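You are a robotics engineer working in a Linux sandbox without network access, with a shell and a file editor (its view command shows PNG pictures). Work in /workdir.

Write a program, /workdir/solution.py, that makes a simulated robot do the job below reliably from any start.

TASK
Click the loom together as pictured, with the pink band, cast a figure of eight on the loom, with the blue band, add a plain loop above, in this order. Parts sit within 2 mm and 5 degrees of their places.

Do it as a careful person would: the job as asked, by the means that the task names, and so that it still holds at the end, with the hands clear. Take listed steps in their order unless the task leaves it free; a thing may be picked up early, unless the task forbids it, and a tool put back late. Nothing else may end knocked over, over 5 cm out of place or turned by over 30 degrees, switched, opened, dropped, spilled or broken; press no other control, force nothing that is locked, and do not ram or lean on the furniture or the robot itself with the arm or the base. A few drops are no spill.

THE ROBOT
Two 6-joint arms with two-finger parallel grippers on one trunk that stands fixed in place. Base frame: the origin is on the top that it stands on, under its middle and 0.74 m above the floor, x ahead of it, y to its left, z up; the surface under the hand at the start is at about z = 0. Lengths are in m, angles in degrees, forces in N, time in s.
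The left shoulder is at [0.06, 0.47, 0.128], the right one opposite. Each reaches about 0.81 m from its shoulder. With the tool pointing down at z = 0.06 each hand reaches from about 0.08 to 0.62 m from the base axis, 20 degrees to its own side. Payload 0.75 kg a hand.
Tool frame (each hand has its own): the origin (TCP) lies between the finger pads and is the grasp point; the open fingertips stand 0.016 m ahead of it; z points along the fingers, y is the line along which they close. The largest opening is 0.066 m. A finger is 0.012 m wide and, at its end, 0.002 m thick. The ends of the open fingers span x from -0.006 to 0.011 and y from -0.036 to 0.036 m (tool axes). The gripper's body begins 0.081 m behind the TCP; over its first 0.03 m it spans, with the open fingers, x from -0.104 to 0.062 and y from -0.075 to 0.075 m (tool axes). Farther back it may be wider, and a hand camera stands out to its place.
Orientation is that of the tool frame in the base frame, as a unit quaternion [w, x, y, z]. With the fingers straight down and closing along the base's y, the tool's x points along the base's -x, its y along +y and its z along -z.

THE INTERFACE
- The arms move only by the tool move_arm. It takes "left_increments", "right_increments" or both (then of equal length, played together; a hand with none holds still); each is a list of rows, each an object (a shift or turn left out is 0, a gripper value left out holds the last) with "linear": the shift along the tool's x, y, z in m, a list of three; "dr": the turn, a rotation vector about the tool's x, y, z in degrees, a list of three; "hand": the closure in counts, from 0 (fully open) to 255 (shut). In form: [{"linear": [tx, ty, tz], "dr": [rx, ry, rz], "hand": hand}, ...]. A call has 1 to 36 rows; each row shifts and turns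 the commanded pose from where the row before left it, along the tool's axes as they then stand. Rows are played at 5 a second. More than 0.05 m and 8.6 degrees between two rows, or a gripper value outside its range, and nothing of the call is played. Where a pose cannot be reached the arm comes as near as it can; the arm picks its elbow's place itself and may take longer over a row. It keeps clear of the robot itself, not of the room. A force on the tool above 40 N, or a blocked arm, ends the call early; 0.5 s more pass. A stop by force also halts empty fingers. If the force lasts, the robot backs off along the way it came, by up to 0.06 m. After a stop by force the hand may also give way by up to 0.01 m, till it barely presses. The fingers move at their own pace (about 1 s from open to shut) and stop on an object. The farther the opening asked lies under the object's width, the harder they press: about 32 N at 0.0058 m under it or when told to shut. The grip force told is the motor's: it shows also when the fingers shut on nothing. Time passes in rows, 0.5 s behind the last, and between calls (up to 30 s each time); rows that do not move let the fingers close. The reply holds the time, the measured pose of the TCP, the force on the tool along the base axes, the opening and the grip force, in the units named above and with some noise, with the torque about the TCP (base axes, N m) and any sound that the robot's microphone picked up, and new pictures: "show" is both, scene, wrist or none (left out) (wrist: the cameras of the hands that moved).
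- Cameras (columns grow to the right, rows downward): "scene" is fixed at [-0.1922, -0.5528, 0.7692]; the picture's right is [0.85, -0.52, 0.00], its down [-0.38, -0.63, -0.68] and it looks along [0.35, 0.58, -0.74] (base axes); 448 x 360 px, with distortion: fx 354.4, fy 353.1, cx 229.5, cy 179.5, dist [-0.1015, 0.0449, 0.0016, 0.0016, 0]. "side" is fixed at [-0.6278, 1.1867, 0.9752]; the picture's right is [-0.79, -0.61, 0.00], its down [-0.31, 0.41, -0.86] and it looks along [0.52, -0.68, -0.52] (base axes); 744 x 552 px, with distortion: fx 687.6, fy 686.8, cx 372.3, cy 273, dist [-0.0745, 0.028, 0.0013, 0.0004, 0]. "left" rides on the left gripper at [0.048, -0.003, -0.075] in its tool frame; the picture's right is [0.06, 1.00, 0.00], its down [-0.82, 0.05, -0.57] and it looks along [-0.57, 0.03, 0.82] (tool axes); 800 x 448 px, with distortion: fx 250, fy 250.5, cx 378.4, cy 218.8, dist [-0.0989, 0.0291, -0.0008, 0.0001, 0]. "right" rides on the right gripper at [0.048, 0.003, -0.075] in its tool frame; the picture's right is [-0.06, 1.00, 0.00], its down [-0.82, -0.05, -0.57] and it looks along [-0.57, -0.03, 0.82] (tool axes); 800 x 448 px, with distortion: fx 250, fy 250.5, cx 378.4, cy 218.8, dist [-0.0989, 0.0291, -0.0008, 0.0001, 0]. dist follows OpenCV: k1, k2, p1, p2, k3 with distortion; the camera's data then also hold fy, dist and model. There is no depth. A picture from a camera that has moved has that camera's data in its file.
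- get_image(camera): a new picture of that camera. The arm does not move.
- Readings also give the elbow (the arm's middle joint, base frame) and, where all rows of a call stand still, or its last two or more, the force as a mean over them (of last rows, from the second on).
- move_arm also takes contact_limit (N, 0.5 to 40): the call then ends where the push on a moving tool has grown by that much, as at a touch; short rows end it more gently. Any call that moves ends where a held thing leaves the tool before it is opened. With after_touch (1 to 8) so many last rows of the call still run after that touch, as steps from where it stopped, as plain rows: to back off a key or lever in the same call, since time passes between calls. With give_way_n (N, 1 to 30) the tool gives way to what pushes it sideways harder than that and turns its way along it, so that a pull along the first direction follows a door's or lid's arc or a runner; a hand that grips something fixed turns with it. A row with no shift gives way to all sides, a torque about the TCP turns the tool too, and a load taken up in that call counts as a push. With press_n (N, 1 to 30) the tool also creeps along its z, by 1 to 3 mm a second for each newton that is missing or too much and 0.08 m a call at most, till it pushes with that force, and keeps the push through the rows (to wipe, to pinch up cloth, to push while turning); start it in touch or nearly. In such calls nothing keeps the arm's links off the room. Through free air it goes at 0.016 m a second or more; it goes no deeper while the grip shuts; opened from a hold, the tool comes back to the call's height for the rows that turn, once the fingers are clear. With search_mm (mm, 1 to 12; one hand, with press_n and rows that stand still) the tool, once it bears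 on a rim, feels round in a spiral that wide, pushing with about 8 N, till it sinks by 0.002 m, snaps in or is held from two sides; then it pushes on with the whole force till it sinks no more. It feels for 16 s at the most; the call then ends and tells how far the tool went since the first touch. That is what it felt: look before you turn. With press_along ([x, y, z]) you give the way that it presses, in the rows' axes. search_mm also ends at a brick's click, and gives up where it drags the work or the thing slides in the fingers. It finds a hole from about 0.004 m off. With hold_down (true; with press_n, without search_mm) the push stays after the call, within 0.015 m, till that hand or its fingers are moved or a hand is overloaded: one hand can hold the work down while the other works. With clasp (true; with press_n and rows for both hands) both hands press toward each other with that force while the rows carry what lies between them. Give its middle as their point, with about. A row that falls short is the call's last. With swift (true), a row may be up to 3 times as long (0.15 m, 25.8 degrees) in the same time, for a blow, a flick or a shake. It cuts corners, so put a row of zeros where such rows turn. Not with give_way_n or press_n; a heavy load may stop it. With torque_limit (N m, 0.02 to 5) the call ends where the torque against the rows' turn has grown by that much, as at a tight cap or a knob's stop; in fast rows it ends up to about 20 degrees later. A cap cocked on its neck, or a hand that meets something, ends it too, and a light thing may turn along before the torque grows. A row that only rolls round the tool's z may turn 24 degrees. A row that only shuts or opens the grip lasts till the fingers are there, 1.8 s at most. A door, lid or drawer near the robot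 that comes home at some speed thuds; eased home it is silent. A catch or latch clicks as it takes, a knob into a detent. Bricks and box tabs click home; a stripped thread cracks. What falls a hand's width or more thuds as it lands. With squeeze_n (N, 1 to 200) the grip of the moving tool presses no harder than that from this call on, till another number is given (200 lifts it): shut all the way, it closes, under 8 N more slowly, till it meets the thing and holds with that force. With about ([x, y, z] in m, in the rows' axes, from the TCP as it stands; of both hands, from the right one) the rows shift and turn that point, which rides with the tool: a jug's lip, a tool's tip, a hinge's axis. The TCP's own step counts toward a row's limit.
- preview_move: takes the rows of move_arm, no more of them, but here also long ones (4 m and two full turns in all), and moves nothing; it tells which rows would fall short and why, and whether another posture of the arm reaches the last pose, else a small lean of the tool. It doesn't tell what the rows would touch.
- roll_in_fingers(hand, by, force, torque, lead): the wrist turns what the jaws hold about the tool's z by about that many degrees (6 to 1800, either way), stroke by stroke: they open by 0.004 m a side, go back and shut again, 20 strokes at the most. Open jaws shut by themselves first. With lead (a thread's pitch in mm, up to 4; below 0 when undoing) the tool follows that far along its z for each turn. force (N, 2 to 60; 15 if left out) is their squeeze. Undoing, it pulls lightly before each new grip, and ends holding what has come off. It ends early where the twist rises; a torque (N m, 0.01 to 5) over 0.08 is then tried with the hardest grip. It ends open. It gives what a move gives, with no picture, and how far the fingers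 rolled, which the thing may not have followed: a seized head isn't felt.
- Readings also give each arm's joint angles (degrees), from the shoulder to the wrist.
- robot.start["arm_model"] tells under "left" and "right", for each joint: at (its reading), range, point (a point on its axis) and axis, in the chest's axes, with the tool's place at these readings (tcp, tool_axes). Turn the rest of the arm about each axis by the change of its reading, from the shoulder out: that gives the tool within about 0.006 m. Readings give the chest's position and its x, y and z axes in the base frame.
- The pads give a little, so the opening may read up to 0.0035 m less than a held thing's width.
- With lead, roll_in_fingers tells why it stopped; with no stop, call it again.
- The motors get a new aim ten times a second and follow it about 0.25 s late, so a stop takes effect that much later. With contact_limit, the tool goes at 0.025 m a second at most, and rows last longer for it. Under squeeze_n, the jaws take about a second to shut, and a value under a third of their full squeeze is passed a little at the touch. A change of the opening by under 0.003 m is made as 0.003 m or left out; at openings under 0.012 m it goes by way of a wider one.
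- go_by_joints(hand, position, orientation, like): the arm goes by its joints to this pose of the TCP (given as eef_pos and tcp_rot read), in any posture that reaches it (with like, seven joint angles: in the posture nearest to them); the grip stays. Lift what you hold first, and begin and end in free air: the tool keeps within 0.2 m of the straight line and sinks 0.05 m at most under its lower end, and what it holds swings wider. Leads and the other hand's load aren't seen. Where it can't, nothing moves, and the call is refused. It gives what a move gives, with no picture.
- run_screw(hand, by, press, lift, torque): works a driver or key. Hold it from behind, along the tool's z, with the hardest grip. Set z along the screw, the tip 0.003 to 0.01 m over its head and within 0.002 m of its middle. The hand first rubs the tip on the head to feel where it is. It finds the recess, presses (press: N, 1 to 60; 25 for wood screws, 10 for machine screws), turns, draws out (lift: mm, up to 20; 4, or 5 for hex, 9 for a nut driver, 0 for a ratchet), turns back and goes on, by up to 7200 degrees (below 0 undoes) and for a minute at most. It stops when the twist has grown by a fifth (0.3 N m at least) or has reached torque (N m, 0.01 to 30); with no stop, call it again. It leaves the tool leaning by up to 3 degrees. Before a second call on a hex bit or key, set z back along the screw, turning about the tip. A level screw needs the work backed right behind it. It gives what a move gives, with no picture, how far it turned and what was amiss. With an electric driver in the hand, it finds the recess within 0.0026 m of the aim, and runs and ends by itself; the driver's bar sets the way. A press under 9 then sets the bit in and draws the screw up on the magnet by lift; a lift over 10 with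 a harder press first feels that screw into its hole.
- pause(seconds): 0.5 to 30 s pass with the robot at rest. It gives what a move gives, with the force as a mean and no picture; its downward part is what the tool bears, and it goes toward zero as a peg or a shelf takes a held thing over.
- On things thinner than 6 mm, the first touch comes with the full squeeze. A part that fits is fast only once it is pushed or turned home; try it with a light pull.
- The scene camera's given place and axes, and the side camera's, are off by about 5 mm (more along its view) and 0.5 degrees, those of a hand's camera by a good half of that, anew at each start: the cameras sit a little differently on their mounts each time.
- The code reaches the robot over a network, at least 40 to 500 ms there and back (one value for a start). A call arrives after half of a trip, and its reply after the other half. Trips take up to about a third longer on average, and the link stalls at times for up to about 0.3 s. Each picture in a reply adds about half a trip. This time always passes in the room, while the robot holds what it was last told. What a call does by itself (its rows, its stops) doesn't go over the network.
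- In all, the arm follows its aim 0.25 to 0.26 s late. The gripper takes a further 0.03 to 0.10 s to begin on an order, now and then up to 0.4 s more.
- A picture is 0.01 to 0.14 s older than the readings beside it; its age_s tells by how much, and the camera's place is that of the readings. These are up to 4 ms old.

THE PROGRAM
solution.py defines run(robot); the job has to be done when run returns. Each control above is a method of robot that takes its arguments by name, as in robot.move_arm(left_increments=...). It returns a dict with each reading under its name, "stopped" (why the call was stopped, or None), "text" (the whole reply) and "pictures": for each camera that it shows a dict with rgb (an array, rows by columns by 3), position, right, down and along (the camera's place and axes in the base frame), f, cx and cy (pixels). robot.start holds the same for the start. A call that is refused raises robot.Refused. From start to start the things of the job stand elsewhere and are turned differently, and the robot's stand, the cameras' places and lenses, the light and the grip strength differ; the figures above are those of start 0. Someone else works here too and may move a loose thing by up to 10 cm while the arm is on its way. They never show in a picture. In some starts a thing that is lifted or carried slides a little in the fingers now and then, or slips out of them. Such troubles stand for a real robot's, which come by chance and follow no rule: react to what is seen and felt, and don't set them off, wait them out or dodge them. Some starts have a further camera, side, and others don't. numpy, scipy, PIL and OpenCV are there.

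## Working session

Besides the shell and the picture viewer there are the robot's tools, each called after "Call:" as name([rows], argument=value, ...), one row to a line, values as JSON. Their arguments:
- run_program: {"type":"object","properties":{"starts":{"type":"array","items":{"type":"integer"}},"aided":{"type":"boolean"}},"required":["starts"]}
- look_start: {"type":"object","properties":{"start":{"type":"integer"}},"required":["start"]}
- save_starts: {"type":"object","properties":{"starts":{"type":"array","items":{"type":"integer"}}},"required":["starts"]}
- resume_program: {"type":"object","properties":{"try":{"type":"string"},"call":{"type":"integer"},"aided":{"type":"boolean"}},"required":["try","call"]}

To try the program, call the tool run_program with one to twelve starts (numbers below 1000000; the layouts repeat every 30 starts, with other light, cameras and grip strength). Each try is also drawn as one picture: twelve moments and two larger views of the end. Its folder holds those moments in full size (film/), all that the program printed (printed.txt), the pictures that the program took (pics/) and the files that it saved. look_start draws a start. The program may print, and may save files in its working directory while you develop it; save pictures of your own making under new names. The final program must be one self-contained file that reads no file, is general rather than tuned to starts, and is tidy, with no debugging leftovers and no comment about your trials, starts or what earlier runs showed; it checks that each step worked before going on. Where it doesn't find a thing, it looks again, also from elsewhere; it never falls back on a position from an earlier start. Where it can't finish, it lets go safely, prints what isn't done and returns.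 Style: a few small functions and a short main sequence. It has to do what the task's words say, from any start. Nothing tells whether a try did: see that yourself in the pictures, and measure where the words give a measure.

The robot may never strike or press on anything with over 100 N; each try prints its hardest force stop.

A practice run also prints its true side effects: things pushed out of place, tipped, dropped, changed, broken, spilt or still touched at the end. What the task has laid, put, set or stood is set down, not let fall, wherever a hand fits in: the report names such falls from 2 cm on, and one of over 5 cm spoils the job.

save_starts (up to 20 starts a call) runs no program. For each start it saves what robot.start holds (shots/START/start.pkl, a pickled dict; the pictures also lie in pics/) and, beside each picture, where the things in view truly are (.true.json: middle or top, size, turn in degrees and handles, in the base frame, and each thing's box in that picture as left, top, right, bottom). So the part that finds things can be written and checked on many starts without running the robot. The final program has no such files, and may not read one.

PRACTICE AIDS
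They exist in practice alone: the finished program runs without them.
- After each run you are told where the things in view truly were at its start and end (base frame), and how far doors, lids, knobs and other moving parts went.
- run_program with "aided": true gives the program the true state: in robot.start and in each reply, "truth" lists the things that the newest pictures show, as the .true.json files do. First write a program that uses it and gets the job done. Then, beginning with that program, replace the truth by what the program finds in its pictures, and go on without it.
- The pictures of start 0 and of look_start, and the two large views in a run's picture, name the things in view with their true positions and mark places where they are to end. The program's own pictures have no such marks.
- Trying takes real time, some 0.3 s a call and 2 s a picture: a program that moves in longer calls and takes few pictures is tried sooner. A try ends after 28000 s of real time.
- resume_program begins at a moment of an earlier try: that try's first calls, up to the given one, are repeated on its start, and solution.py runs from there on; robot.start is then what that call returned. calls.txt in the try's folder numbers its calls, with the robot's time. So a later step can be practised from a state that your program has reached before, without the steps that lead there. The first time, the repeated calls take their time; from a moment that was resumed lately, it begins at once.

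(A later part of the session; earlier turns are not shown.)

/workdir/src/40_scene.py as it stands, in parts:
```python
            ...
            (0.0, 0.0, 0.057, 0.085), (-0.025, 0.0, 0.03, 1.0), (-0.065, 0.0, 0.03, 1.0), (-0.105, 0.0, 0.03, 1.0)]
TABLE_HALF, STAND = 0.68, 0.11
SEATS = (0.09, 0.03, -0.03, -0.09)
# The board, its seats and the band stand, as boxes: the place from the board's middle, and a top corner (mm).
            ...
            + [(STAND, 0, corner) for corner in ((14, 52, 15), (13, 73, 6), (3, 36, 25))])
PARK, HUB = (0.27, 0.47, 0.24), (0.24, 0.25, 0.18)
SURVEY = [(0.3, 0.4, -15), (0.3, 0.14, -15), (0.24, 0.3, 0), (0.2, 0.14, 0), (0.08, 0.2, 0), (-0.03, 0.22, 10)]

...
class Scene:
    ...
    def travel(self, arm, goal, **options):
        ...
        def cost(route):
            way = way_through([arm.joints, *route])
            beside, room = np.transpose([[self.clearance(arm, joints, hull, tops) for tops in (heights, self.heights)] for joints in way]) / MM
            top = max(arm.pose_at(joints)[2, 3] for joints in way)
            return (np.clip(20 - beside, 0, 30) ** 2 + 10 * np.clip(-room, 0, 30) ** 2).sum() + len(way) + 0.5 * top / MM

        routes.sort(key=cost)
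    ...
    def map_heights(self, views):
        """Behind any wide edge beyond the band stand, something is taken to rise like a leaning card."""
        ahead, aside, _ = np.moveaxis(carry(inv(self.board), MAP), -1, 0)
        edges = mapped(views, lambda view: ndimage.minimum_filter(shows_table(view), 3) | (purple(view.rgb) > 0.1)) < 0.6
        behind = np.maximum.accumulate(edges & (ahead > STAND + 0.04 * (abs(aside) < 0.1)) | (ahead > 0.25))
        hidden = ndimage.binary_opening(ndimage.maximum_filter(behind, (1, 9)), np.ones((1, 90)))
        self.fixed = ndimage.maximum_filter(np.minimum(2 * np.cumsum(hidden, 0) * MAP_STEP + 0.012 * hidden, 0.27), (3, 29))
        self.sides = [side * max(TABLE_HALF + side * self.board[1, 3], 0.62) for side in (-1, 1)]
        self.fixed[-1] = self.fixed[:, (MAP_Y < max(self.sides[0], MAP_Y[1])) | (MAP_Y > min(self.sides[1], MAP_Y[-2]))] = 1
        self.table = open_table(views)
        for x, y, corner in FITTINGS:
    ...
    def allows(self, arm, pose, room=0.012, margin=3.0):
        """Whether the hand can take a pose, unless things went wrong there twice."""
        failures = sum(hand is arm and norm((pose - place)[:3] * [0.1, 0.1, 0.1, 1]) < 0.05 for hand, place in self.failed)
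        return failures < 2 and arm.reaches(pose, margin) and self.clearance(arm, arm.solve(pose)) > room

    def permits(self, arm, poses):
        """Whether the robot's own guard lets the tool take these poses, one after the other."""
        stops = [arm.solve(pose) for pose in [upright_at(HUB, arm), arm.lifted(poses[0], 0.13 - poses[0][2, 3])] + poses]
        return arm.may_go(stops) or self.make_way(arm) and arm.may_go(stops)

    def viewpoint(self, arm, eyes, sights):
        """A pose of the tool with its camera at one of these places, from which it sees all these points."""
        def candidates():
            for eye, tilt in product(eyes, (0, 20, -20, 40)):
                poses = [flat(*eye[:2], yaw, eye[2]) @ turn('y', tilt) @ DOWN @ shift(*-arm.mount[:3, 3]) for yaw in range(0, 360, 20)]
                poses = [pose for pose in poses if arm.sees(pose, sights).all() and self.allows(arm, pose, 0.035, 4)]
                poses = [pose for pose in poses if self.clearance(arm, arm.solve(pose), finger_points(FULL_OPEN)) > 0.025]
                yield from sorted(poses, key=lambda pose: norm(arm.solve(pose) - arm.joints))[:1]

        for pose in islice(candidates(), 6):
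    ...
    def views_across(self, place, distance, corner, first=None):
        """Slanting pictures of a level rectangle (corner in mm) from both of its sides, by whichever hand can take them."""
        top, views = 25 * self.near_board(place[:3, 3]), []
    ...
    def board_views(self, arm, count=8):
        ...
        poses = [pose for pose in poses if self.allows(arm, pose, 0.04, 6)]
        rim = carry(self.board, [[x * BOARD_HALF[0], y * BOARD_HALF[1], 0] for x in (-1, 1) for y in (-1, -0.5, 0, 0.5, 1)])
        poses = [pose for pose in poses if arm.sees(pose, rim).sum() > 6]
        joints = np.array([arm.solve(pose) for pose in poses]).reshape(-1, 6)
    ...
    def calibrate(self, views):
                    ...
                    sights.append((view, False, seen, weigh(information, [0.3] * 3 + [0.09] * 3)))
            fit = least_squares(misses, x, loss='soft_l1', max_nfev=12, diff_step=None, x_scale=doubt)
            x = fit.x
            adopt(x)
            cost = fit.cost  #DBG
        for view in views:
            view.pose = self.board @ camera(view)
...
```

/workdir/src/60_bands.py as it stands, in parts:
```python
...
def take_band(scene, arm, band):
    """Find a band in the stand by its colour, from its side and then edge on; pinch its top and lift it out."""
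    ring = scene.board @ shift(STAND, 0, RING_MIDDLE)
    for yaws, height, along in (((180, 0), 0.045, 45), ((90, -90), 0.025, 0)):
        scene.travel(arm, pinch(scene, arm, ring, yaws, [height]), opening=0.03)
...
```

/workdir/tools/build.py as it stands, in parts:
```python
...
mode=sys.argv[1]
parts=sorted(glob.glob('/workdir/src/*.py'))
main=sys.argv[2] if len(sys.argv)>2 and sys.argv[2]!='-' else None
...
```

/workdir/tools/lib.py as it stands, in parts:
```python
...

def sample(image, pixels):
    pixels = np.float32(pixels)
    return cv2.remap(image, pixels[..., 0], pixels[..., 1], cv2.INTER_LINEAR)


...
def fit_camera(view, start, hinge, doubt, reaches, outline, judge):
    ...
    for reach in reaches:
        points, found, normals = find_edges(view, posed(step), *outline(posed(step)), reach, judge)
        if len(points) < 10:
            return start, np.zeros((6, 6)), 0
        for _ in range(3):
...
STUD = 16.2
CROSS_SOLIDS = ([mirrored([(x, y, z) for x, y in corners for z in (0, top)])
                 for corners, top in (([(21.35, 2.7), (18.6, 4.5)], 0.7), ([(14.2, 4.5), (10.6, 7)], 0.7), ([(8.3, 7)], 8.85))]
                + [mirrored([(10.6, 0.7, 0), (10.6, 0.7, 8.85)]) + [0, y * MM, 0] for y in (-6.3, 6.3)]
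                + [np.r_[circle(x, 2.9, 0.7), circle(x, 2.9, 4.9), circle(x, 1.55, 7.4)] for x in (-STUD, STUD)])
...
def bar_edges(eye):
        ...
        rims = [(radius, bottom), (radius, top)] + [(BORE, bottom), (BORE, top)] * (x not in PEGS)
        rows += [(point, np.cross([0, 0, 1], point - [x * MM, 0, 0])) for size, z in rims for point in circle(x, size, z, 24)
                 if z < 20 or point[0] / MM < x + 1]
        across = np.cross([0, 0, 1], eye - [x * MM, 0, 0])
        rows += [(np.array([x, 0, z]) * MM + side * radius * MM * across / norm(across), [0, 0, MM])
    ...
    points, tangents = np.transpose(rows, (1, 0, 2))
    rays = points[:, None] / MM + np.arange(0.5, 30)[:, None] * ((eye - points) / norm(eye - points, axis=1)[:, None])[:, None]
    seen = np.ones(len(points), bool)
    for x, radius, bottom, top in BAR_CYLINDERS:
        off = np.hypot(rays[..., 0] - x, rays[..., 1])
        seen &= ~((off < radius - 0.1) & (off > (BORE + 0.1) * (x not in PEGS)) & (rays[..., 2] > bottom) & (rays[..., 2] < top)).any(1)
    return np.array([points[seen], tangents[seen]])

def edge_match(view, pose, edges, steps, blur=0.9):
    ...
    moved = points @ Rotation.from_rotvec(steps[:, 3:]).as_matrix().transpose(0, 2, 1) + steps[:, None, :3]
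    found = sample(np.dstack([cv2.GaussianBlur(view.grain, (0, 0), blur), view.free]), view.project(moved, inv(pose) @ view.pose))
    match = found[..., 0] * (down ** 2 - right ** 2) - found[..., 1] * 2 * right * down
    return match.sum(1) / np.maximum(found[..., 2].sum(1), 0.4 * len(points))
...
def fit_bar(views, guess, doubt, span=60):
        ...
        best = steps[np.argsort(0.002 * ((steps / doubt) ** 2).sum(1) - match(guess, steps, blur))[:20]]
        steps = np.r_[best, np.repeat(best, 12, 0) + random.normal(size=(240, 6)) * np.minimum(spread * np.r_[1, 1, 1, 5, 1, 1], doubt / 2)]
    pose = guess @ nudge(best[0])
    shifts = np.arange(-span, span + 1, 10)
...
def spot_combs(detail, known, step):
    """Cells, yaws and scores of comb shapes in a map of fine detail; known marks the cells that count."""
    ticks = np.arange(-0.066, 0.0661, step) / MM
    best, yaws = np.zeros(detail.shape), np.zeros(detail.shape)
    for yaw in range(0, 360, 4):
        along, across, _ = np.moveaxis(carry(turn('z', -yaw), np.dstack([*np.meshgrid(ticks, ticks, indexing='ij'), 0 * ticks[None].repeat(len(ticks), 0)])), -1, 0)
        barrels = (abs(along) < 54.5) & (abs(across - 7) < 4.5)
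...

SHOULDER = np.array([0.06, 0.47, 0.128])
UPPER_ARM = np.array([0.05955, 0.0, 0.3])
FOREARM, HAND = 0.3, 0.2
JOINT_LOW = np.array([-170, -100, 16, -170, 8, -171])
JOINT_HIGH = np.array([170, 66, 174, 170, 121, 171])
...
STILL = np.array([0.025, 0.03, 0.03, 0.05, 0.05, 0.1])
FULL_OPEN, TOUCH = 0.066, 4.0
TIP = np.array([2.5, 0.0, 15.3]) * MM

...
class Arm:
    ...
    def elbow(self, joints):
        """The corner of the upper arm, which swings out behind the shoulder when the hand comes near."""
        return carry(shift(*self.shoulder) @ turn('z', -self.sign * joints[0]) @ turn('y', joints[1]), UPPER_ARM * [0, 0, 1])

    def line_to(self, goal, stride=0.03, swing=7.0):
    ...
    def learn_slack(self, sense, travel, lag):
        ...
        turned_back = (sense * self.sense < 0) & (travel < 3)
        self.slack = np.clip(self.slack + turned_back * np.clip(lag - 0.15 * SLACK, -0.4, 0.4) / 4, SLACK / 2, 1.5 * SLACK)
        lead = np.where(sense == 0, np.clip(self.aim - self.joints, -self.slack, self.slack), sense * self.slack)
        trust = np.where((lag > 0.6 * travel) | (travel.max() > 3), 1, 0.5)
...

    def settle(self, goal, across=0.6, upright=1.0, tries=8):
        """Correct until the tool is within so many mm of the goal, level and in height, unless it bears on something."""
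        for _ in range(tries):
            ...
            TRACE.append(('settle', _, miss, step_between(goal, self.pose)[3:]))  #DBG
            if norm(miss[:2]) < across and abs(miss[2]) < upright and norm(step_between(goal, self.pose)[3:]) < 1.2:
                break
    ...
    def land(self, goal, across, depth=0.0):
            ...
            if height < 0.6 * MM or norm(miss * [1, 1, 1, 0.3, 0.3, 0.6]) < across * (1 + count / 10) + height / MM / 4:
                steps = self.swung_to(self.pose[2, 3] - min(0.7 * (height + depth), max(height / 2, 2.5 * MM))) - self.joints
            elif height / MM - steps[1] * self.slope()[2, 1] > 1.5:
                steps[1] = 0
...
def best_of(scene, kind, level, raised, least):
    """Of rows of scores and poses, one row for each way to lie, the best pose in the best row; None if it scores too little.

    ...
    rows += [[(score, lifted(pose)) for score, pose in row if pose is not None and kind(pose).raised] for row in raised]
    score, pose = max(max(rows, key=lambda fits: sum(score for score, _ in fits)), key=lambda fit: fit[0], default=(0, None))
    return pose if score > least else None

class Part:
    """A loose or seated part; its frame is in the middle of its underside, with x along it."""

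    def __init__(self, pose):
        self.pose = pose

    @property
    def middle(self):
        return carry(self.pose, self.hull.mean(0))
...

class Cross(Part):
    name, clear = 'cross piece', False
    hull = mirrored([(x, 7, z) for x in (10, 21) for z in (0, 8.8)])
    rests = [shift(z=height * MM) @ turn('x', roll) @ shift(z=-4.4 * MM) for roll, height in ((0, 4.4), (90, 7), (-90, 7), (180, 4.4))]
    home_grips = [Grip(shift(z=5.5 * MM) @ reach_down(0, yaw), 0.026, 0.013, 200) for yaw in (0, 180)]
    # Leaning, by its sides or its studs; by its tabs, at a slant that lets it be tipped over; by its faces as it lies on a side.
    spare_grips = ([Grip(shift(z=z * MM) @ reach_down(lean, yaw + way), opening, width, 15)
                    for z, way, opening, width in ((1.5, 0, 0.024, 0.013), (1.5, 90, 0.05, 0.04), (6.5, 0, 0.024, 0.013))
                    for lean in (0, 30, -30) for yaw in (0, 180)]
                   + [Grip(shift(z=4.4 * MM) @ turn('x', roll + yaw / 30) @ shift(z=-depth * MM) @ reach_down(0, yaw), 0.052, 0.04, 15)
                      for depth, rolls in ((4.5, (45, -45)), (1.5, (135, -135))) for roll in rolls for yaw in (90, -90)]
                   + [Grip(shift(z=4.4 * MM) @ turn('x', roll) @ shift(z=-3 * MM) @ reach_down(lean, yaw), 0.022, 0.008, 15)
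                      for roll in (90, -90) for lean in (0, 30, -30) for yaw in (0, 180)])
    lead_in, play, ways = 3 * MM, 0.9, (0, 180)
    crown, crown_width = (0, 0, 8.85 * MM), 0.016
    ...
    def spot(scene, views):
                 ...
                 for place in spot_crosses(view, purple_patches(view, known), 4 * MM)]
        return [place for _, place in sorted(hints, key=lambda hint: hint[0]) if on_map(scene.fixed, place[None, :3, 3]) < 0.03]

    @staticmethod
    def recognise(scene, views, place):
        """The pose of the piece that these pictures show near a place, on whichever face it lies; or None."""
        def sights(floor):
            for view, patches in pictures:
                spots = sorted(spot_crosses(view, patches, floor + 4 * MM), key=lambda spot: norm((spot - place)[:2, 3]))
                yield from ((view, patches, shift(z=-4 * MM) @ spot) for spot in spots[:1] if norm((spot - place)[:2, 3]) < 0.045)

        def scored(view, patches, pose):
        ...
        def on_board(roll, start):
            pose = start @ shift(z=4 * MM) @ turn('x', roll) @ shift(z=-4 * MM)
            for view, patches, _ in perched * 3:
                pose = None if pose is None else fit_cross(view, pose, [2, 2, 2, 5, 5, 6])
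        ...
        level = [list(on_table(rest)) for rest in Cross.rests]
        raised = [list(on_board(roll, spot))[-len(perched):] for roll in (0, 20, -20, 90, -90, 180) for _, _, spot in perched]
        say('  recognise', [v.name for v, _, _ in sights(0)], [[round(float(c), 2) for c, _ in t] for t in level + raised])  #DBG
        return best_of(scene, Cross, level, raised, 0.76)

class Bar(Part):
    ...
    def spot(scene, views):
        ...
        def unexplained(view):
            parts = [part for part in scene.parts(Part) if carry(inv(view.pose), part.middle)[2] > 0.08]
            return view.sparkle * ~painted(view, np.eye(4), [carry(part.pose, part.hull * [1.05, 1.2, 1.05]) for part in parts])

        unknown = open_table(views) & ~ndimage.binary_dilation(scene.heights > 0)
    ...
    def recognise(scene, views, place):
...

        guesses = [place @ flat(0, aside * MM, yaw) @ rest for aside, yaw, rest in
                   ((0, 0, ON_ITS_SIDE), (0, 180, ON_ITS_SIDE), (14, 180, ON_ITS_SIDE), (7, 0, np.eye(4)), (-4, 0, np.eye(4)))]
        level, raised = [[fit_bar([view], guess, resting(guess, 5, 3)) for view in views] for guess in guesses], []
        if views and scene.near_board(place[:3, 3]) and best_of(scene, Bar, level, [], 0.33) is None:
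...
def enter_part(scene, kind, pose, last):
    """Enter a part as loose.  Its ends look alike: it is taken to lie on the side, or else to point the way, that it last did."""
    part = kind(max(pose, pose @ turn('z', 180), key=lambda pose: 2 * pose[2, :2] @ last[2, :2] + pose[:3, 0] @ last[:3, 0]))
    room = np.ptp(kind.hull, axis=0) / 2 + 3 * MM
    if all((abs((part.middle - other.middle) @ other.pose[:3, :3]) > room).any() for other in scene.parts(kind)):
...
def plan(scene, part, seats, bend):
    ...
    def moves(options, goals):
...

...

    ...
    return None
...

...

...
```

```bash
cd /workdir && cp tools/lib.py /tmp/lib_old.py && cat > tools/edit1.py <<'EOF'
def edit(name, pairs):
    p='/workdir/src/'+name; s=open(p).read()
    for a,b in pairs:
        assert s.count(a)==1,(name,s.count(a),a)
        s=s.replace(a,b)
    open(p,'w').write(s)

edit('20_view.py',[
("""def sample(image, pixels):
    pixels = np.float32(pixels)
""","""def sample(image, pixels):
    \"\"\"An image's values at rows of pixels; they are 0 outside it.\"\"\"
    pixels = np.float32(pixels)
"""),
("""        points, found, normals = find_edges(view, posed(step), *outline(posed(step)), reach, judge)
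        if len(points) < 10:
""","""        points, tangents, outward = outline(posed(step))
        if len(points):
            points, found, normals = find_edges(view, posed(step), points, tangents, outward, reach, judge)
        if len(points) < 10:
"""),
])
edit('25_parts.py',[
("""CROSS_SOLIDS = ([mirrored([(x, y, z) for x, y in corners for z in (0, top)])
                 for corners, top in (([(21.35, 2.7), (18.6, 4.5)], 0.7), ([(14.2, 4.5), (10.6, 7)], 0.7), ([(8.3, 7)], 8.85))]
""","""CROSS_SLABS = [([(21.35, 2.7), (18.6, 4.5)], 0.7), ([(14.2, 4.5), (10.6, 7)], 0.7), ([(8.3, 7)], 8.85)]
CROSS_SOLIDS = ([mirrored([(x, y, z) for x, y in corners for z in (0, top)]) for corners, top in CROSS_SLABS]
"""),
("""        rows += [(point, np.cross([0, 0, 1], point - [x * MM, 0, 0])) for size, z in rims for point in circle(x, size, z, 24)
                 if z < 20 or point[0] / MM < x + 1]
""","""        rows += [(point, np.cross([0, 0, 1], point - [x * MM, 0, 0]))
                 for size, z in rims for point in circle(x, size, z, 24) if z < 20 or point[0] / MM < x + 1]
"""),
("""    rays = points[:, None] / MM + np.arange(0.5, 30)[:, None] * ((eye - points) / norm(eye - points, axis=1)[:, None])[:, None]
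""","""    toward = (eye - points) / norm(eye - points, axis=1)[:, None]
    rays = points[:, None] / MM + np.arange(0.5, 30)[:, None] * toward[:, None]
"""),
("""        seen &= ~((off < radius - 0.1) & (off > (BORE + 0.1) * (x not in PEGS)) & (rays[..., 2] > bottom) & (rays[..., 2] < top)).any(1)
""","""        in_wall = (off < radius - 0.1) & (off > (BORE + 0.1) * (x not in PEGS))
        seen &= ~(in_wall & (rays[..., 2] > bottom) & (rays[..., 2] < top)).any(1)
"""),
("""    found = sample(np.dstack([cv2.GaussianBlur(view.grain, (0, 0), blur), view.free]), view.project(moved, inv(pose) @ view.pose))
""","""    grain = np.dstack([cv2.GaussianBlur(view.grain, (0, 0), blur), view.free])
    found = sample(grain, view.project(moved, inv(pose) @ view.pose))
"""),
("""        steps = np.r_[best, np.repeat(best, 12, 0) + random.normal(size=(240, 6)) * np.minimum(spread * np.r_[1, 1, 1, 5, 1, 1], doubt / 2)]
""","""        scatter = np.minimum(spread * np.r_[1, 1, 1, 5, 1, 1], doubt / 2)
        steps = np.r_[best, np.repeat(best, 12, 0) + random.normal(size=(240, 6)) * scatter]
"""),
("""    best, yaws = np.zeros(detail.shape), np.zeros(detail.shape)
""","""    cells = np.stack(np.meshgrid(ticks, ticks, [0.0], indexing='ij'), -1)[:, :, 0]
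    best, yaws = np.zeros(detail.shape), np.zeros(detail.shape)
"""),
("""np.dstack([*np.meshgrid(ticks, ticks, indexing='ij'), 0 * ticks[None].repeat(len(ticks), 0)])), -1, 0)""","""cells), -1, 0)"""),
('"""Cells, yaws and scores of comb shapes','"""Scores, cells and yaws of comb shapes'),
])
edit('30_arm.py',[
("""        return carry(shift(*self.shoulder) @ turn('z', -self.sign * joints[0]) @ turn('y', joints[1]), UPPER_ARM * [0, 0, 1])
""","""        upper_arm = shift(*self.shoulder) @ turn('z', -self.sign * joints[0]) @ turn('y', joints[1])
        return carry(upper_arm, UPPER_ARM * [0, 0, 1])
"""),
("""        self.slack = np.clip(self.slack + turned_back * np.clip(lag - 0.15 * SLACK, -0.4, 0.4) / 4, SLACK / 2, 1.5 * SLACK)
""","""        change = turned_back * np.clip(lag - 0.15 * SLACK, -0.4, 0.4) / 4
        self.slack = np.clip(self.slack + change, SLACK / 2, 1.5 * SLACK)
"""),
("Correct until the tool is within so many mm of the goal, level and in height, unless it bears on something.","Correct until the tool is within so many mm of the goal, across and in height, but never against a touch."),
("def settle(self, goal, across=0.6, upright=1.0, tries=8):","def settle(self, goal, across, height, tries):"),
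("abs(miss[2]) < upright and","abs(miss[2]) < height and"),
("""                steps = self.swung_to(self.pose[2, 3] - min(0.7 * (height + depth), max(height / 2, 2.5 * MM))) - self.joints
""","""                drop = min(0.7 * (height + depth), max(height / 2, 2.5 * MM))
                steps = self.swung_to(self.pose[2, 3] - drop) - self.joints
"""),
("""JOINT_LOW = np""","""# Per joint: its range, the slack that friction leaves it, its stiffness, and the step under which it is left at rest.
JOINT_LOW = np"""),
("""SHOULDER = np.array([0.06""","""# The left arm's build; the right one is its mirror image.
SHOULDER = np.array([0.06"""),
("""FULL_OPEN, TOUCH = 0.066, 4.0
""","""# The widest opening, the upward force that counts as a touch, and the middle of the fingers' ends.
FULL_OPEN, TOUCH = 0.066, 4.0
"""),
])
edit('40_scene.py',[
("""            beside, room = np.transpose([[self.clearance(arm, joints, hull, tops) for tops in (heights, self.heights)] for joints in way]) / MM
            top = max(arm.pose_at(joints)[2, 3] for joints in way)
            return (np.clip(20 - beside, 0, 30) ** 2 + 10 * np.clip(-room, 0, 30) ** 2).sum() + len(way) + 0.5 * top / MM
""","""            beside, above = (np.array([self.clearance(arm, joints, hull, tops) for joints in way]) / MM
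                             for tops in (heights, self.heights))
            risk = (np.clip(20 - beside, 0, 30) ** 2 + 10 * np.clip(-above, 0, 30) ** 2).sum()
            return risk + len(way) + 0.5 * max(arm.pose_at(joints)[2, 3] for joints in way) / MM
"""),
('''        """Behind any wide edge beyond the band stand, something is taken to rise like a leaning card."""
''','''        """Map what does not move; behind any wide edge past the band stand, something is taken to rise like a card."""
        def shows_flat(view):
            return ndimage.minimum_filter(shows_table(view), 3) | (purple(view.rgb) > 0.1)

'''),
("mapped(views, lambda view: ndimage.minimum_filter(shows_table(view), 3) | (purple(view.rgb) > 0.1)) < 0.6","mapped(views, shows_flat) < 0.6"),
("""        self.fixed = ndimage.maximum_filter(np.minimum(2 * np.cumsum(hidden, 0) * MAP_STEP + 0.012 * hidden, 0.27), (3, 29))
""","""        ramp = np.minimum(2 * np.cumsum(hidden, 0) * MAP_STEP + 0.012 * hidden, 0.27)
        self.fixed = ndimage.maximum_filter(ramp, (3, 29))
"""),
("""        self.fixed[-1] = self.fixed[:, (MAP_Y < max(self.sides[0], MAP_Y[1])) | (MAP_Y > min(self.sides[1], MAP_Y[-2]))] = 1
""","""        outside = (MAP_Y < max(self.sides[0], MAP_Y[1])) | (MAP_Y > min(self.sides[1], MAP_Y[-2]))
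        self.fixed[-1] = self.fixed[:, outside] = 1
"""),
("""        failures = sum(hand is arm and norm((pose - place)[:3] * [0.1, 0.1, 0.1, 1]) < 0.05 for hand, place in self.failed)
""","""        failures = sum(norm((pose - place)[:3] * [0.1, 0.1, 0.1, 1]) < 0.05
                       for hand, place in self.failed if hand is arm)
"""),
("""        stops = [arm.solve(pose) for pose in [upright_at(HUB, arm), arm.lifted(poses[0], 0.13 - poses[0][2, 3])] + poses]
""","""        approach = [upright_at(HUB, arm), arm.lifted(poses[0], 0.13 - poses[0][2, 3])]
        stops = [arm.solve(pose) for pose in approach + poses]
"""),
("""        def candidates():
            for eye, tilt in product(eyes, (0, 20, -20, 40)):
                poses = [flat(*eye[:2], yaw, eye[2]) @ turn('y', tilt) @ DOWN @ shift(*-arm.mount[:3, 3]) for yaw in range(0, 360, 20)]
                poses = [pose for pose in poses if arm.sees(pose, sights).all() and self.allows(arm, pose, 0.035, 4)]
                poses = [pose for pose in poses if self.clearance(arm, arm.solve(pose), finger_points(FULL_OPEN)) > 0.025]
                yield from sorted(poses, key=lambda pose: norm(arm.solve(pose) - arm.joints))[:1]
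""","""        def will_do(pose):
            return (arm.sees(pose, sights).all() and self.allows(arm, pose, 0.035, 4)
                    and self.clearance(arm, arm.solve(pose), finger_points(FULL_OPEN)) > 0.025)

        def candidates():
            for eye, tilt in product(eyes, (0, 20, -20, 40)):
                poses = [flat(*eye[:2], yaw, eye[2]) @ turn('y', tilt) @ DOWN @ shift(*-arm.mount[:3, 3])
                         for yaw in range(0, 360, 20)]
                yield from sorted(filter(will_do, poses), key=lambda pose: norm(arm.solve(pose) - arm.joints))[:1]
"""),
("Slanting pictures of a level rectangle (corner in mm) from both of its sides, by whichever hand can take them.","Slanting pictures of a level rectangle (corner in mm) from both its sides, by any hand that can take them."),
("""        rim = carry(self.board, [[x * BOARD_HALF[0], y * BOARD_HALF[1], 0] for x in (-1, 1) for y in (-1, -0.5, 0, 0.5, 1)])
""","""        rim = carry(self.board, [[*BOARD_HALF * [x, y], 0] for x in (-1, 1) for y in (-1, -0.5, 0, 0.5, 1)])
"""),
("max_nfev=12, diff_step=None, x_scale=doubt)\n            x = fit.x\n","max_nfev=12, x_scale=doubt).x\n"),
("            fit = least_squares(","            x = least_squares("),
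("            cost = fit.cost  #DBG\n","            cost = norm(misses(x)) ** 2 / 2  #DBG\n"),
("""PARK, HUB = (0.27, 0.47, 0.24), (0.24, 0.25, 0.18)
""","""# For the left hand: where it waits, where it turns on long ways, and from where it looks the table over (x, y, tilt).
PARK, HUB = (0.27, 0.47, 0.24), (0.24, 0.25, 0.18)
"""),
("""TABLE_HALF, STAND = 0.68, 0.11
""","""# From the board's middle: the free table to each side, the band stand ahead, and the seats along the board.
TABLE_HALF, STAND = 0.68, 0.11
"""),
])
edit('45_search.py',[
("Of rows of scores and poses, one row for each way to lie, the best pose in the best row; None if it scores too little.","Of rows of scores and poses, one for each way to lie, the best pose in the best row; None if it scores too low."),
("""    score, pose = max(max(rows, key=lambda fits: sum(score for score, _ in fits)), key=lambda fit: fit[0], default=(0, None))
""","""    best = max(rows, key=lambda fits: sum(score for score, _ in fits))
    score, pose = max(best, key=lambda fit: fit[0], default=(0, None))
"""),
("""    rests = [shift(z=height * MM) @ turn('x', roll) @ shift(z=-4.4 * MM) for roll, height in ((0, 4.4), (90, 7), (-90, 7), (180, 4.4))]
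""","""    rests = [shift(z=height * MM) @ turn('x', roll) @ shift(z=-4.4 * MM)
             for roll, height in ((0, 4.4), (90, 7), (-90, 7), (180, 4.4))]
"""),
("""    # Leaning, by its sides or its studs; by its tabs, at a slant that lets it be tipped over; by its faces as it lies on a side.
    spare_grips = ([Grip(shift(z=z * MM) @ reach_down(lean, yaw + way), opening, width, 15)
                    for z, way, opening, width in ((1.5, 0, 0.024, 0.013), (1.5, 90, 0.05, 0.04), (6.5, 0, 0.024, 0.013))
                    for lean in (0, 30, -30) for yaw in (0, 180)]
                   + [Grip(shift(z=4.4 * MM) @ turn('x', roll + yaw / 30) @ shift(z=-depth * MM) @ reach_down(0, yaw), 0.052, 0.04, 15)
                      for depth, rolls in ((4.5, (45, -45)), (1.5, (135, -135))) for roll in rolls for yaw in (90, -90)]
                   + [Grip(shift(z=4.4 * MM) @ turn('x', roll) @ shift(z=-3 * MM) @ reach_down(lean, yaw), 0.022, 0.008, 15)
                      for roll in (90, -90) for lean in (0, 30, -30) for yaw in (0, 180)])
""","""    # Leaning, by its sides or its studs.
    spare_grips = [Grip(shift(z=z * MM) @ reach_down(lean, yaw + way), opening, width, 15) for z, way, opening, width
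                   in ((1.5, 0, 0.024, 0.013), (1.5, 90, 0.05, 0.04), (6.5, 0, 0.024, 0.013))
                   for lean in (0, 30, -30) for yaw in (0, 180)]
    # By its tabs, at a slant that lets it be tipped over.
    spare_grips += [Grip(round_cross(roll + yaw / 30, depth) @ reach_down(0, yaw), 0.052, 0.04, 15)
                    for depth, rolls in ((4.5, (45, -45)), (1.5, (135, -135))) for roll in rolls for yaw in (90, -90)]
    # By its top and underside, as it lies on a side.
    spare_grips += [Grip(round_cross(roll, 3) @ reach_down(lean, yaw), 0.022, 0.008, 15)
                    for roll in (90, -90) for lean in (0, 30, -30) for yaw in (0, 180)]
"""),
("""class Cross(Part):
""",'''def round_cross(roll, depth):
    """A frame rolled about a cross piece's middle line, so many mm beyond it."""
    return shift(z=4.4 * MM) @ turn('x', roll) @ shift(z=-depth * MM)


class Cross(Part):
'''),
("""        return [place for _, place in sorted(hints, key=lambda hint: hint[0]) if on_map(scene.fixed, place[None, :3, 3]) < 0.03]
""","""        hints.sort(key=lambda hint: hint[0])
        return [place for _, place in hints if on_map(scene.fixed, place[None, :3, 3]) < 0.03]
"""),
("""        def sights(floor):
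            for view, patches in pictures:
                spots = sorted(spot_crosses(view, patches, floor + 4 * MM), key=lambda spot: norm((spot - place)[:2, 3]))
                yield from ((view, patches, shift(z=-4 * MM) @ spot) for spot in spots[:1] if norm((spot - place)[:2, 3]) < 0.045)
""","""        def distance(spot):
            return norm((spot - place)[:2, 3])

        def sights(floor):
            for view, patches in pictures:
                spots = sorted(spot_crosses(view, patches, floor + 4 * MM), key=distance)
                yield from ((view, patches, shift(z=-4 * MM) @ spot) for spot in spots[:1] if distance(spot) < 0.045)
"""),
("            pose = start @ shift(z=4 * MM) @ turn('x', roll) @ shift(z=-4 * MM)\n","            pose = start @ round_cross(roll, 4.4)\n"),
("""        raised = [list(on_board(roll, spot))[-len(perched):] for roll in (0, 20, -20, 90, -90, 180) for _, _, spot in perched]
""","""        raised = [list(on_board(roll, spot))[-len(perched):]
                  for roll in (0, 20, -20, 90, -90, 180) for _, _, spot in perched]
"""),
("""            return view.sparkle * ~painted(view, np.eye(4), [carry(part.pose, part.hull * [1.05, 1.2, 1.05]) for part in parts])
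""","""            hulls = [carry(part.pose, part.hull * [1.05, 1.2, 1.05]) for part in parts]
            return view.sparkle * ~painted(view, np.eye(4), hulls)
"""),
("""        guesses = [place @ flat(0, aside * MM, yaw) @ rest for aside, yaw, rest in
                   ((0, 0, ON_ITS_SIDE), (0, 180, ON_ITS_SIDE), (14, 180, ON_ITS_SIDE), (7, 0, np.eye(4)), (-4, 0, np.eye(4)))]
""","""        guesses = [place @ flat(0, aside * MM, yaw) @ ON_ITS_SIDE for aside, yaw in ((0, 0), (0, 180), (14, 180))]
        guesses += [place @ shift(0, aside * MM) for aside in (7, -4)]
"""),
('''    """Enter a part as loose.  Its ends look alike: it is taken to lie on the side, or else to point the way, that it last did."""
    part = kind(max(pose, pose @ turn('z', 180), key=lambda pose: 2 * pose[2, :2] @ last[2, :2] + pose[:3, 0] @ last[:3, 0]))
''','''    """Enter a part as loose, unless it is known.

    Its ends look alike: it is taken to lie on the side, or else to point the way, that it did in its last pose.
    """
    ways = pose, pose @ turn('z', 180)
    part = kind(max(ways, key=lambda way: 2 * way[2, :2] @ last[2, :2] + way[:3, 0] @ last[:3, 0]))
'''),
('''    """A loose or seated part; its frame is in the middle of its underside, with x along it."""
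''','''    """A loose or seated part; its frame is in the middle of its underside, with x along it.

    Each kind tells its hull, the poses that it rests in, the grips that seat it (home) or only move it (spare), how
    high over its seat it is lined up (lead_in) and within how many mm (play), the yaws at which it may sit (ways),
    and where the fingertips press it home (crown).
    """
'''),
])
edit('50_handling.py',[
("""    stands = list(islice((place for place in places(np.eye(4)) if any(finishes(place, max(bend, 35) + 2))), 300 * bool(first)))
""","""    if not first:
        return None
    stands = list(islice((place for place in places(np.eye(4)) if any(finishes(place, later))), 300))
"""),
("""            if any(moves(list(islice(holds(scene, part, move[2], max(bend, 35) + 2), 6)), stands[::3])) and permitted(*move):
""","""            second = list(islice(holds(scene, part, move[2], later), 6))
            if any(moves(second, stands[::3])) and permitted(*move):
"""),
("can_hold(scene, arm, grip, goal, max(bend, 35) + 2))","can_hold(scene, arm, grip, goal, later))"),
("""    scene.map_parts(without=part)
    ends = [""","""    scene.map_parts(without=part)
    later = max(bend, 35) + 2
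    ends = ["""),
("The loose part of a kind that is fewest moves from these seats, the number of moves and the first of them; or None.","The loose part of a kind that is fewest moves from these seats, their number and the first of them; or None."),
("The pose in the tool's frame of the part in the fingers, which may have slid there; None if it shows too faintly.","The pose in the tool's frame of the part in the fingers, where it may have slid; None if it hardly shows."),
("Push down ever harder until something snaps in; give up early if the tool stays high over its floor or slides past it.","Push ever harder until something snaps in; give up if the tool stays high over its floor or slides past it."),
])
edit('60_bands.py',[
("A tool pose at the top of a standing ring, whose axis is its frame's x; with these yaws it takes the ring by its faces.","A tool pose at the top of a standing ring, whose axis is its frame's x; yaws of 90 take it by its faces."),
("""        stops = (3, 30, 0), (40, 20, 0), (40, -12, 0), (21, 2, 0.33), (21, 2, 0.67), (40, -12, 1), (40, 20, 1), (3, 30, 1)
""","""        stops = [(3, 30, 0), (40, 20, 0), (40, -12, 0), (21, 2, 0.33)]
        stops += [(x, z, 1 - roll) for x, z, roll in stops[::-1]]
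"""),
("""            place = shift(-back, 0, 0.11) @ turn('y', -tilt) @ turn('z', yaw) @ DOWN @ shift(*-self.watcher.mount[:3, 3])
""","""            eye = shift(-back, 0, 0.11) @ turn('y', -tilt) @ turn('z', yaw) @ DOWN
            place = eye @ shift(*-self.watcher.mount[:3, 3])
"""),
("How far the band reaches toward -y and toward +y where it passes a place along the row; zeros if it does not.","How far the band reaches toward -y and +y where it passes a place along the row; zeros if it does not."),
("Where aside the fingertips bring a band with these sides over the row, were they to move so many times as far as it.","The y for the fingertips that centres a band with these sides, if they move lever times as far as it."),
("""        return self.is_hooked(view, band, -0.8 * band.depth) and self.sides(view, band, 17, -0.8 * band.depth).min() > 2.9
""","""        z = -0.8 * band.depth
        return self.is_hooked(view, band, z) and self.sides(view, band, 17, z).min() > 2.9
"""),
("The stops that hang the ring under the fingers on the inner peg, roll the hand and stretch it past the outer peg.","The stops that hang the held ring on the inner peg, roll the hand and stretch it past the outer peg."),
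("Lower the fingertips behind the outer peg, swaying to work both strands off its cap; tells whether they got down.","Lower the fingertips behind the outer peg, swaying both strands off its cap; tells whether they got down."),
("raise Trouble('the %s is not in the stand' % band.name)","raise Missing('the %s was not seen in the stand' % band.name)"),
("raise Trouble('the %s was lost' % band.name)","raise Missing('the %s was not seen in the fingers' % band.name)"),
("def take_band(scene, arm, band):","def take_band(scene, arm, band, first_look):"),
("for yaws, height, along in (((180, 0), 0.045, 45), ((90, -90), 0.025, 0)):","for yaws, height, along in ((*first_look, 45), ((90, -90), 0.025, 0)):"),
("""def band_colour(""",'''class Missing(Trouble):
    """A band is not where it should be."""


def band_colour('''),
('''    """Take a band from the stand and lay it round the two pegs."""
''','''    """Take a band from the stand and lay it round the two pegs; if it is missed, look for it from elsewhere."""
'''),
("""    scene.make_way(casting.arm)
    take_band(scene, casting.arm, band)
    casting.lay(band)
    if not casting.is_on(casting.watcher.look(), band):
        raise Trouble('the %s does not lie as it should' % band.name)
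""","""    for first_look in (((180, 0), 0.045), ((0, 180), 0.06), ((180, 0), 0.03)):
        with suppress(Missing):
            scene.make_way(casting.arm)
            take_band(scene, casting.arm, band, first_look)
            casting.lay(band)
            if casting.is_on(casting.watcher.look(), band):
                return
            raise Trouble('the %s does not lie as it should' % band.name)
    raise Trouble('the %s could not be taken from the stand' % band.name)
"""),
])
EOF
python tools/edit1.py && python tools/build.py lib && grep -v '#DBG' src/*.py | awk '{i=index($0,":"); l=substr($0,i+1); if (length(l)>120) print substr($0,5,2) "|" l}'; grep -n 'settle(' src/*.py | cut -c1-140
```

```text
src/30_arm.py:207:    def settle(self, goal, across, height, tries):
src/50_handling.py:108:    arm.settle(shift(z=0.014) @ tool, 1.5, 3.0, 3)
src/60_bands.py:94:            self.arm.settle(self.tool(*stop), within, max(within, 1.0), 4)
```

```bash
cd /workdir && python - <<'EOF'
import sys; sys.path.insert(0,'tools'); src=open('tools/edit1.py').read(); exec(src[:src.index("edit('20_view.py'")])
edit('60_bands.py',[("""    ring = scene.board @ shift(STAND, 0, RING_MIDDLE)
""","""    ring, arm.load = scene.board @ shift(STAND, 0, RING_MIDDLE), NOTHING
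""")])
EOF
python tools/build.py lib; cd tools; cat > t103.py <<'EOF'
from t90 import *
sys.path.insert(0,'/tmp'); import lib_old as O
o=D[0]; v=o['near'][0]; p=pickle.load(open('/workdir/v/drop_bars.pkl','rb'))[0][0]
print(np.allclose(fit_bar([v],p,[2,2,2,3,3,3])[1],O.fit_bar([v],p,[2,2,2,3,3,3])[1]))
m=mapped([v],lambda v:v.sparkle,0.018); k=m>-1
print(spot_combs(m,k,MAP_STEP)==O.spot_combs(m,k,MAP_STEP))
print(all(np.allclose(a.pose,b.pose) and a[1:]==b[1:] for a,b in zip(Cross.spare_grips,O.Cross.spare_grips)),len(Cross.spare_grips),len(O.Cross.spare_grips),all(np.allclose(a,b) for a,b in zip(CROSS_SOLIDS,O.CROSS_SOLIDS)))
print(fit_cross(v,shift(2,2,0),[1]*6))
EOF
python t103.py; python t97.py 17 14 | grep '=>'; python t96.py | cut -c1-70 | head -4; cd ..; python tools/build.py final; grep -n -i -e 'dbg' -e 'say(' -e TRACE -e 'SPY' -e trial -e 'start [0-9]' solution.py
```

```text
True
True
True 38 38 True
None
  => (2.6 -1.8 -2.6 y2 t19)
  => (0.8 -3.9 2.9 y3 t60)
0 Bar 108 floor 7.9 grips 20 holds 21 45 (3, 'left', [29], 'tips z 11.
1 Cross 0 floor 10.6 grips 20 holds 20 45 (2, 'left', [8], 'tips z 12.
2 Cross 90 floor 9.1 grips 10 holds 3 45 (3, 'left', [36], 'tips z 15.
4 Cross 0 floor 10.5 grips 20 holds 37 45 (1, 'right', [0], 'tips z 16
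```

Call:
run_program(starts=[100])

```text
start 100: the program ran to its end; ended at 1741 s after 1198 calls; force stops 0; side effects: none; picture: runs/056_start100/film.png
truly, at the start (base frame, m): cross piece middle [0.296, -0.178, 0.005], turned -109.0 degrees; cross piece middle [0.391, -0.088, 0.005], turned 1.0 degrees; cross piece middle [0.207, -0.291, 0.005], turned -25.0 degrees; cross piece middle [0.41, -0.022, 0.005], turned 135.0 degrees; peg bar middle [0.164, 0.223, 0.004], turned -75.0 degrees; peg bar middle [0.354, 0.087, 0.004], turned -101.0 degrees; peg bar middle [0.334, 0.334, 0.004], turned -118.0 degrees; peg bar middle [0.245, 0.333, 0.004], turned 69.0 degrees; loom board middle [0.285, 0.07, 0.009], turned -90.0 degrees; cast-on chart middle [0.549, -0.15, 0.089], turned -90.0 degrees; leaflet middle [0.547, 0.279, 0.133], turned -79.0 degrees
truly, at the end (base frame, m): cross piece middle [0.285, 0.16, 0.019], turned -90.0 degrees; cross piece middle [0.285, 0.04, 0.02], turned 90.0 degrees; cross piece middle [0.285, 0.1, 0.019], turned -90.0 degrees; cross piece middle [0.285, -0.02, 0.019], turned 90.0 degrees; peg bar middle [0.302, 0.13, 0.026], turned -90.0 degrees; peg bar middle [0.268, 0.01, 0.027], turned -90.0 degrees; peg bar middle [0.346, -0.033, 0.02], turned -148.0 degrees; peg bar middle [0.268, 0.13, 0.026], turned -90.0 degrees; pink band middle [0.373, 0.005, 0.001]; loom board middle [0.285, 0.07, 0.009], turned -90.0 degrees; leaflet middle [0.547, 0.279, 0.133], turned -79.0 degrees; notebook middle [0.585, -0.49, 0.007], turned -82.0 degrees
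Stopped, as the pink band did not go round the pegs. Not done: the pink figure of eight, the blue loop.
```

```bash
cd /workdir; ls runs/056_start100 | head; wc -l runs/056_start100/calls.txt; head -3 runs/056_start100/calls.txt; grep -n -i -e snap -e stop -e heard runs/056_start100/calls.txt | cut -c1-200 | head -30; ls runs/056_start100/pics | wc -l
```

```text
calls.txt
film
film.png
pics
printed.txt
solution.py
1198 runs/056_start100/calls.txt
1 0.3 s preview_move
2 3.6 s move_arm
3 5.5 s move_arm
202
```

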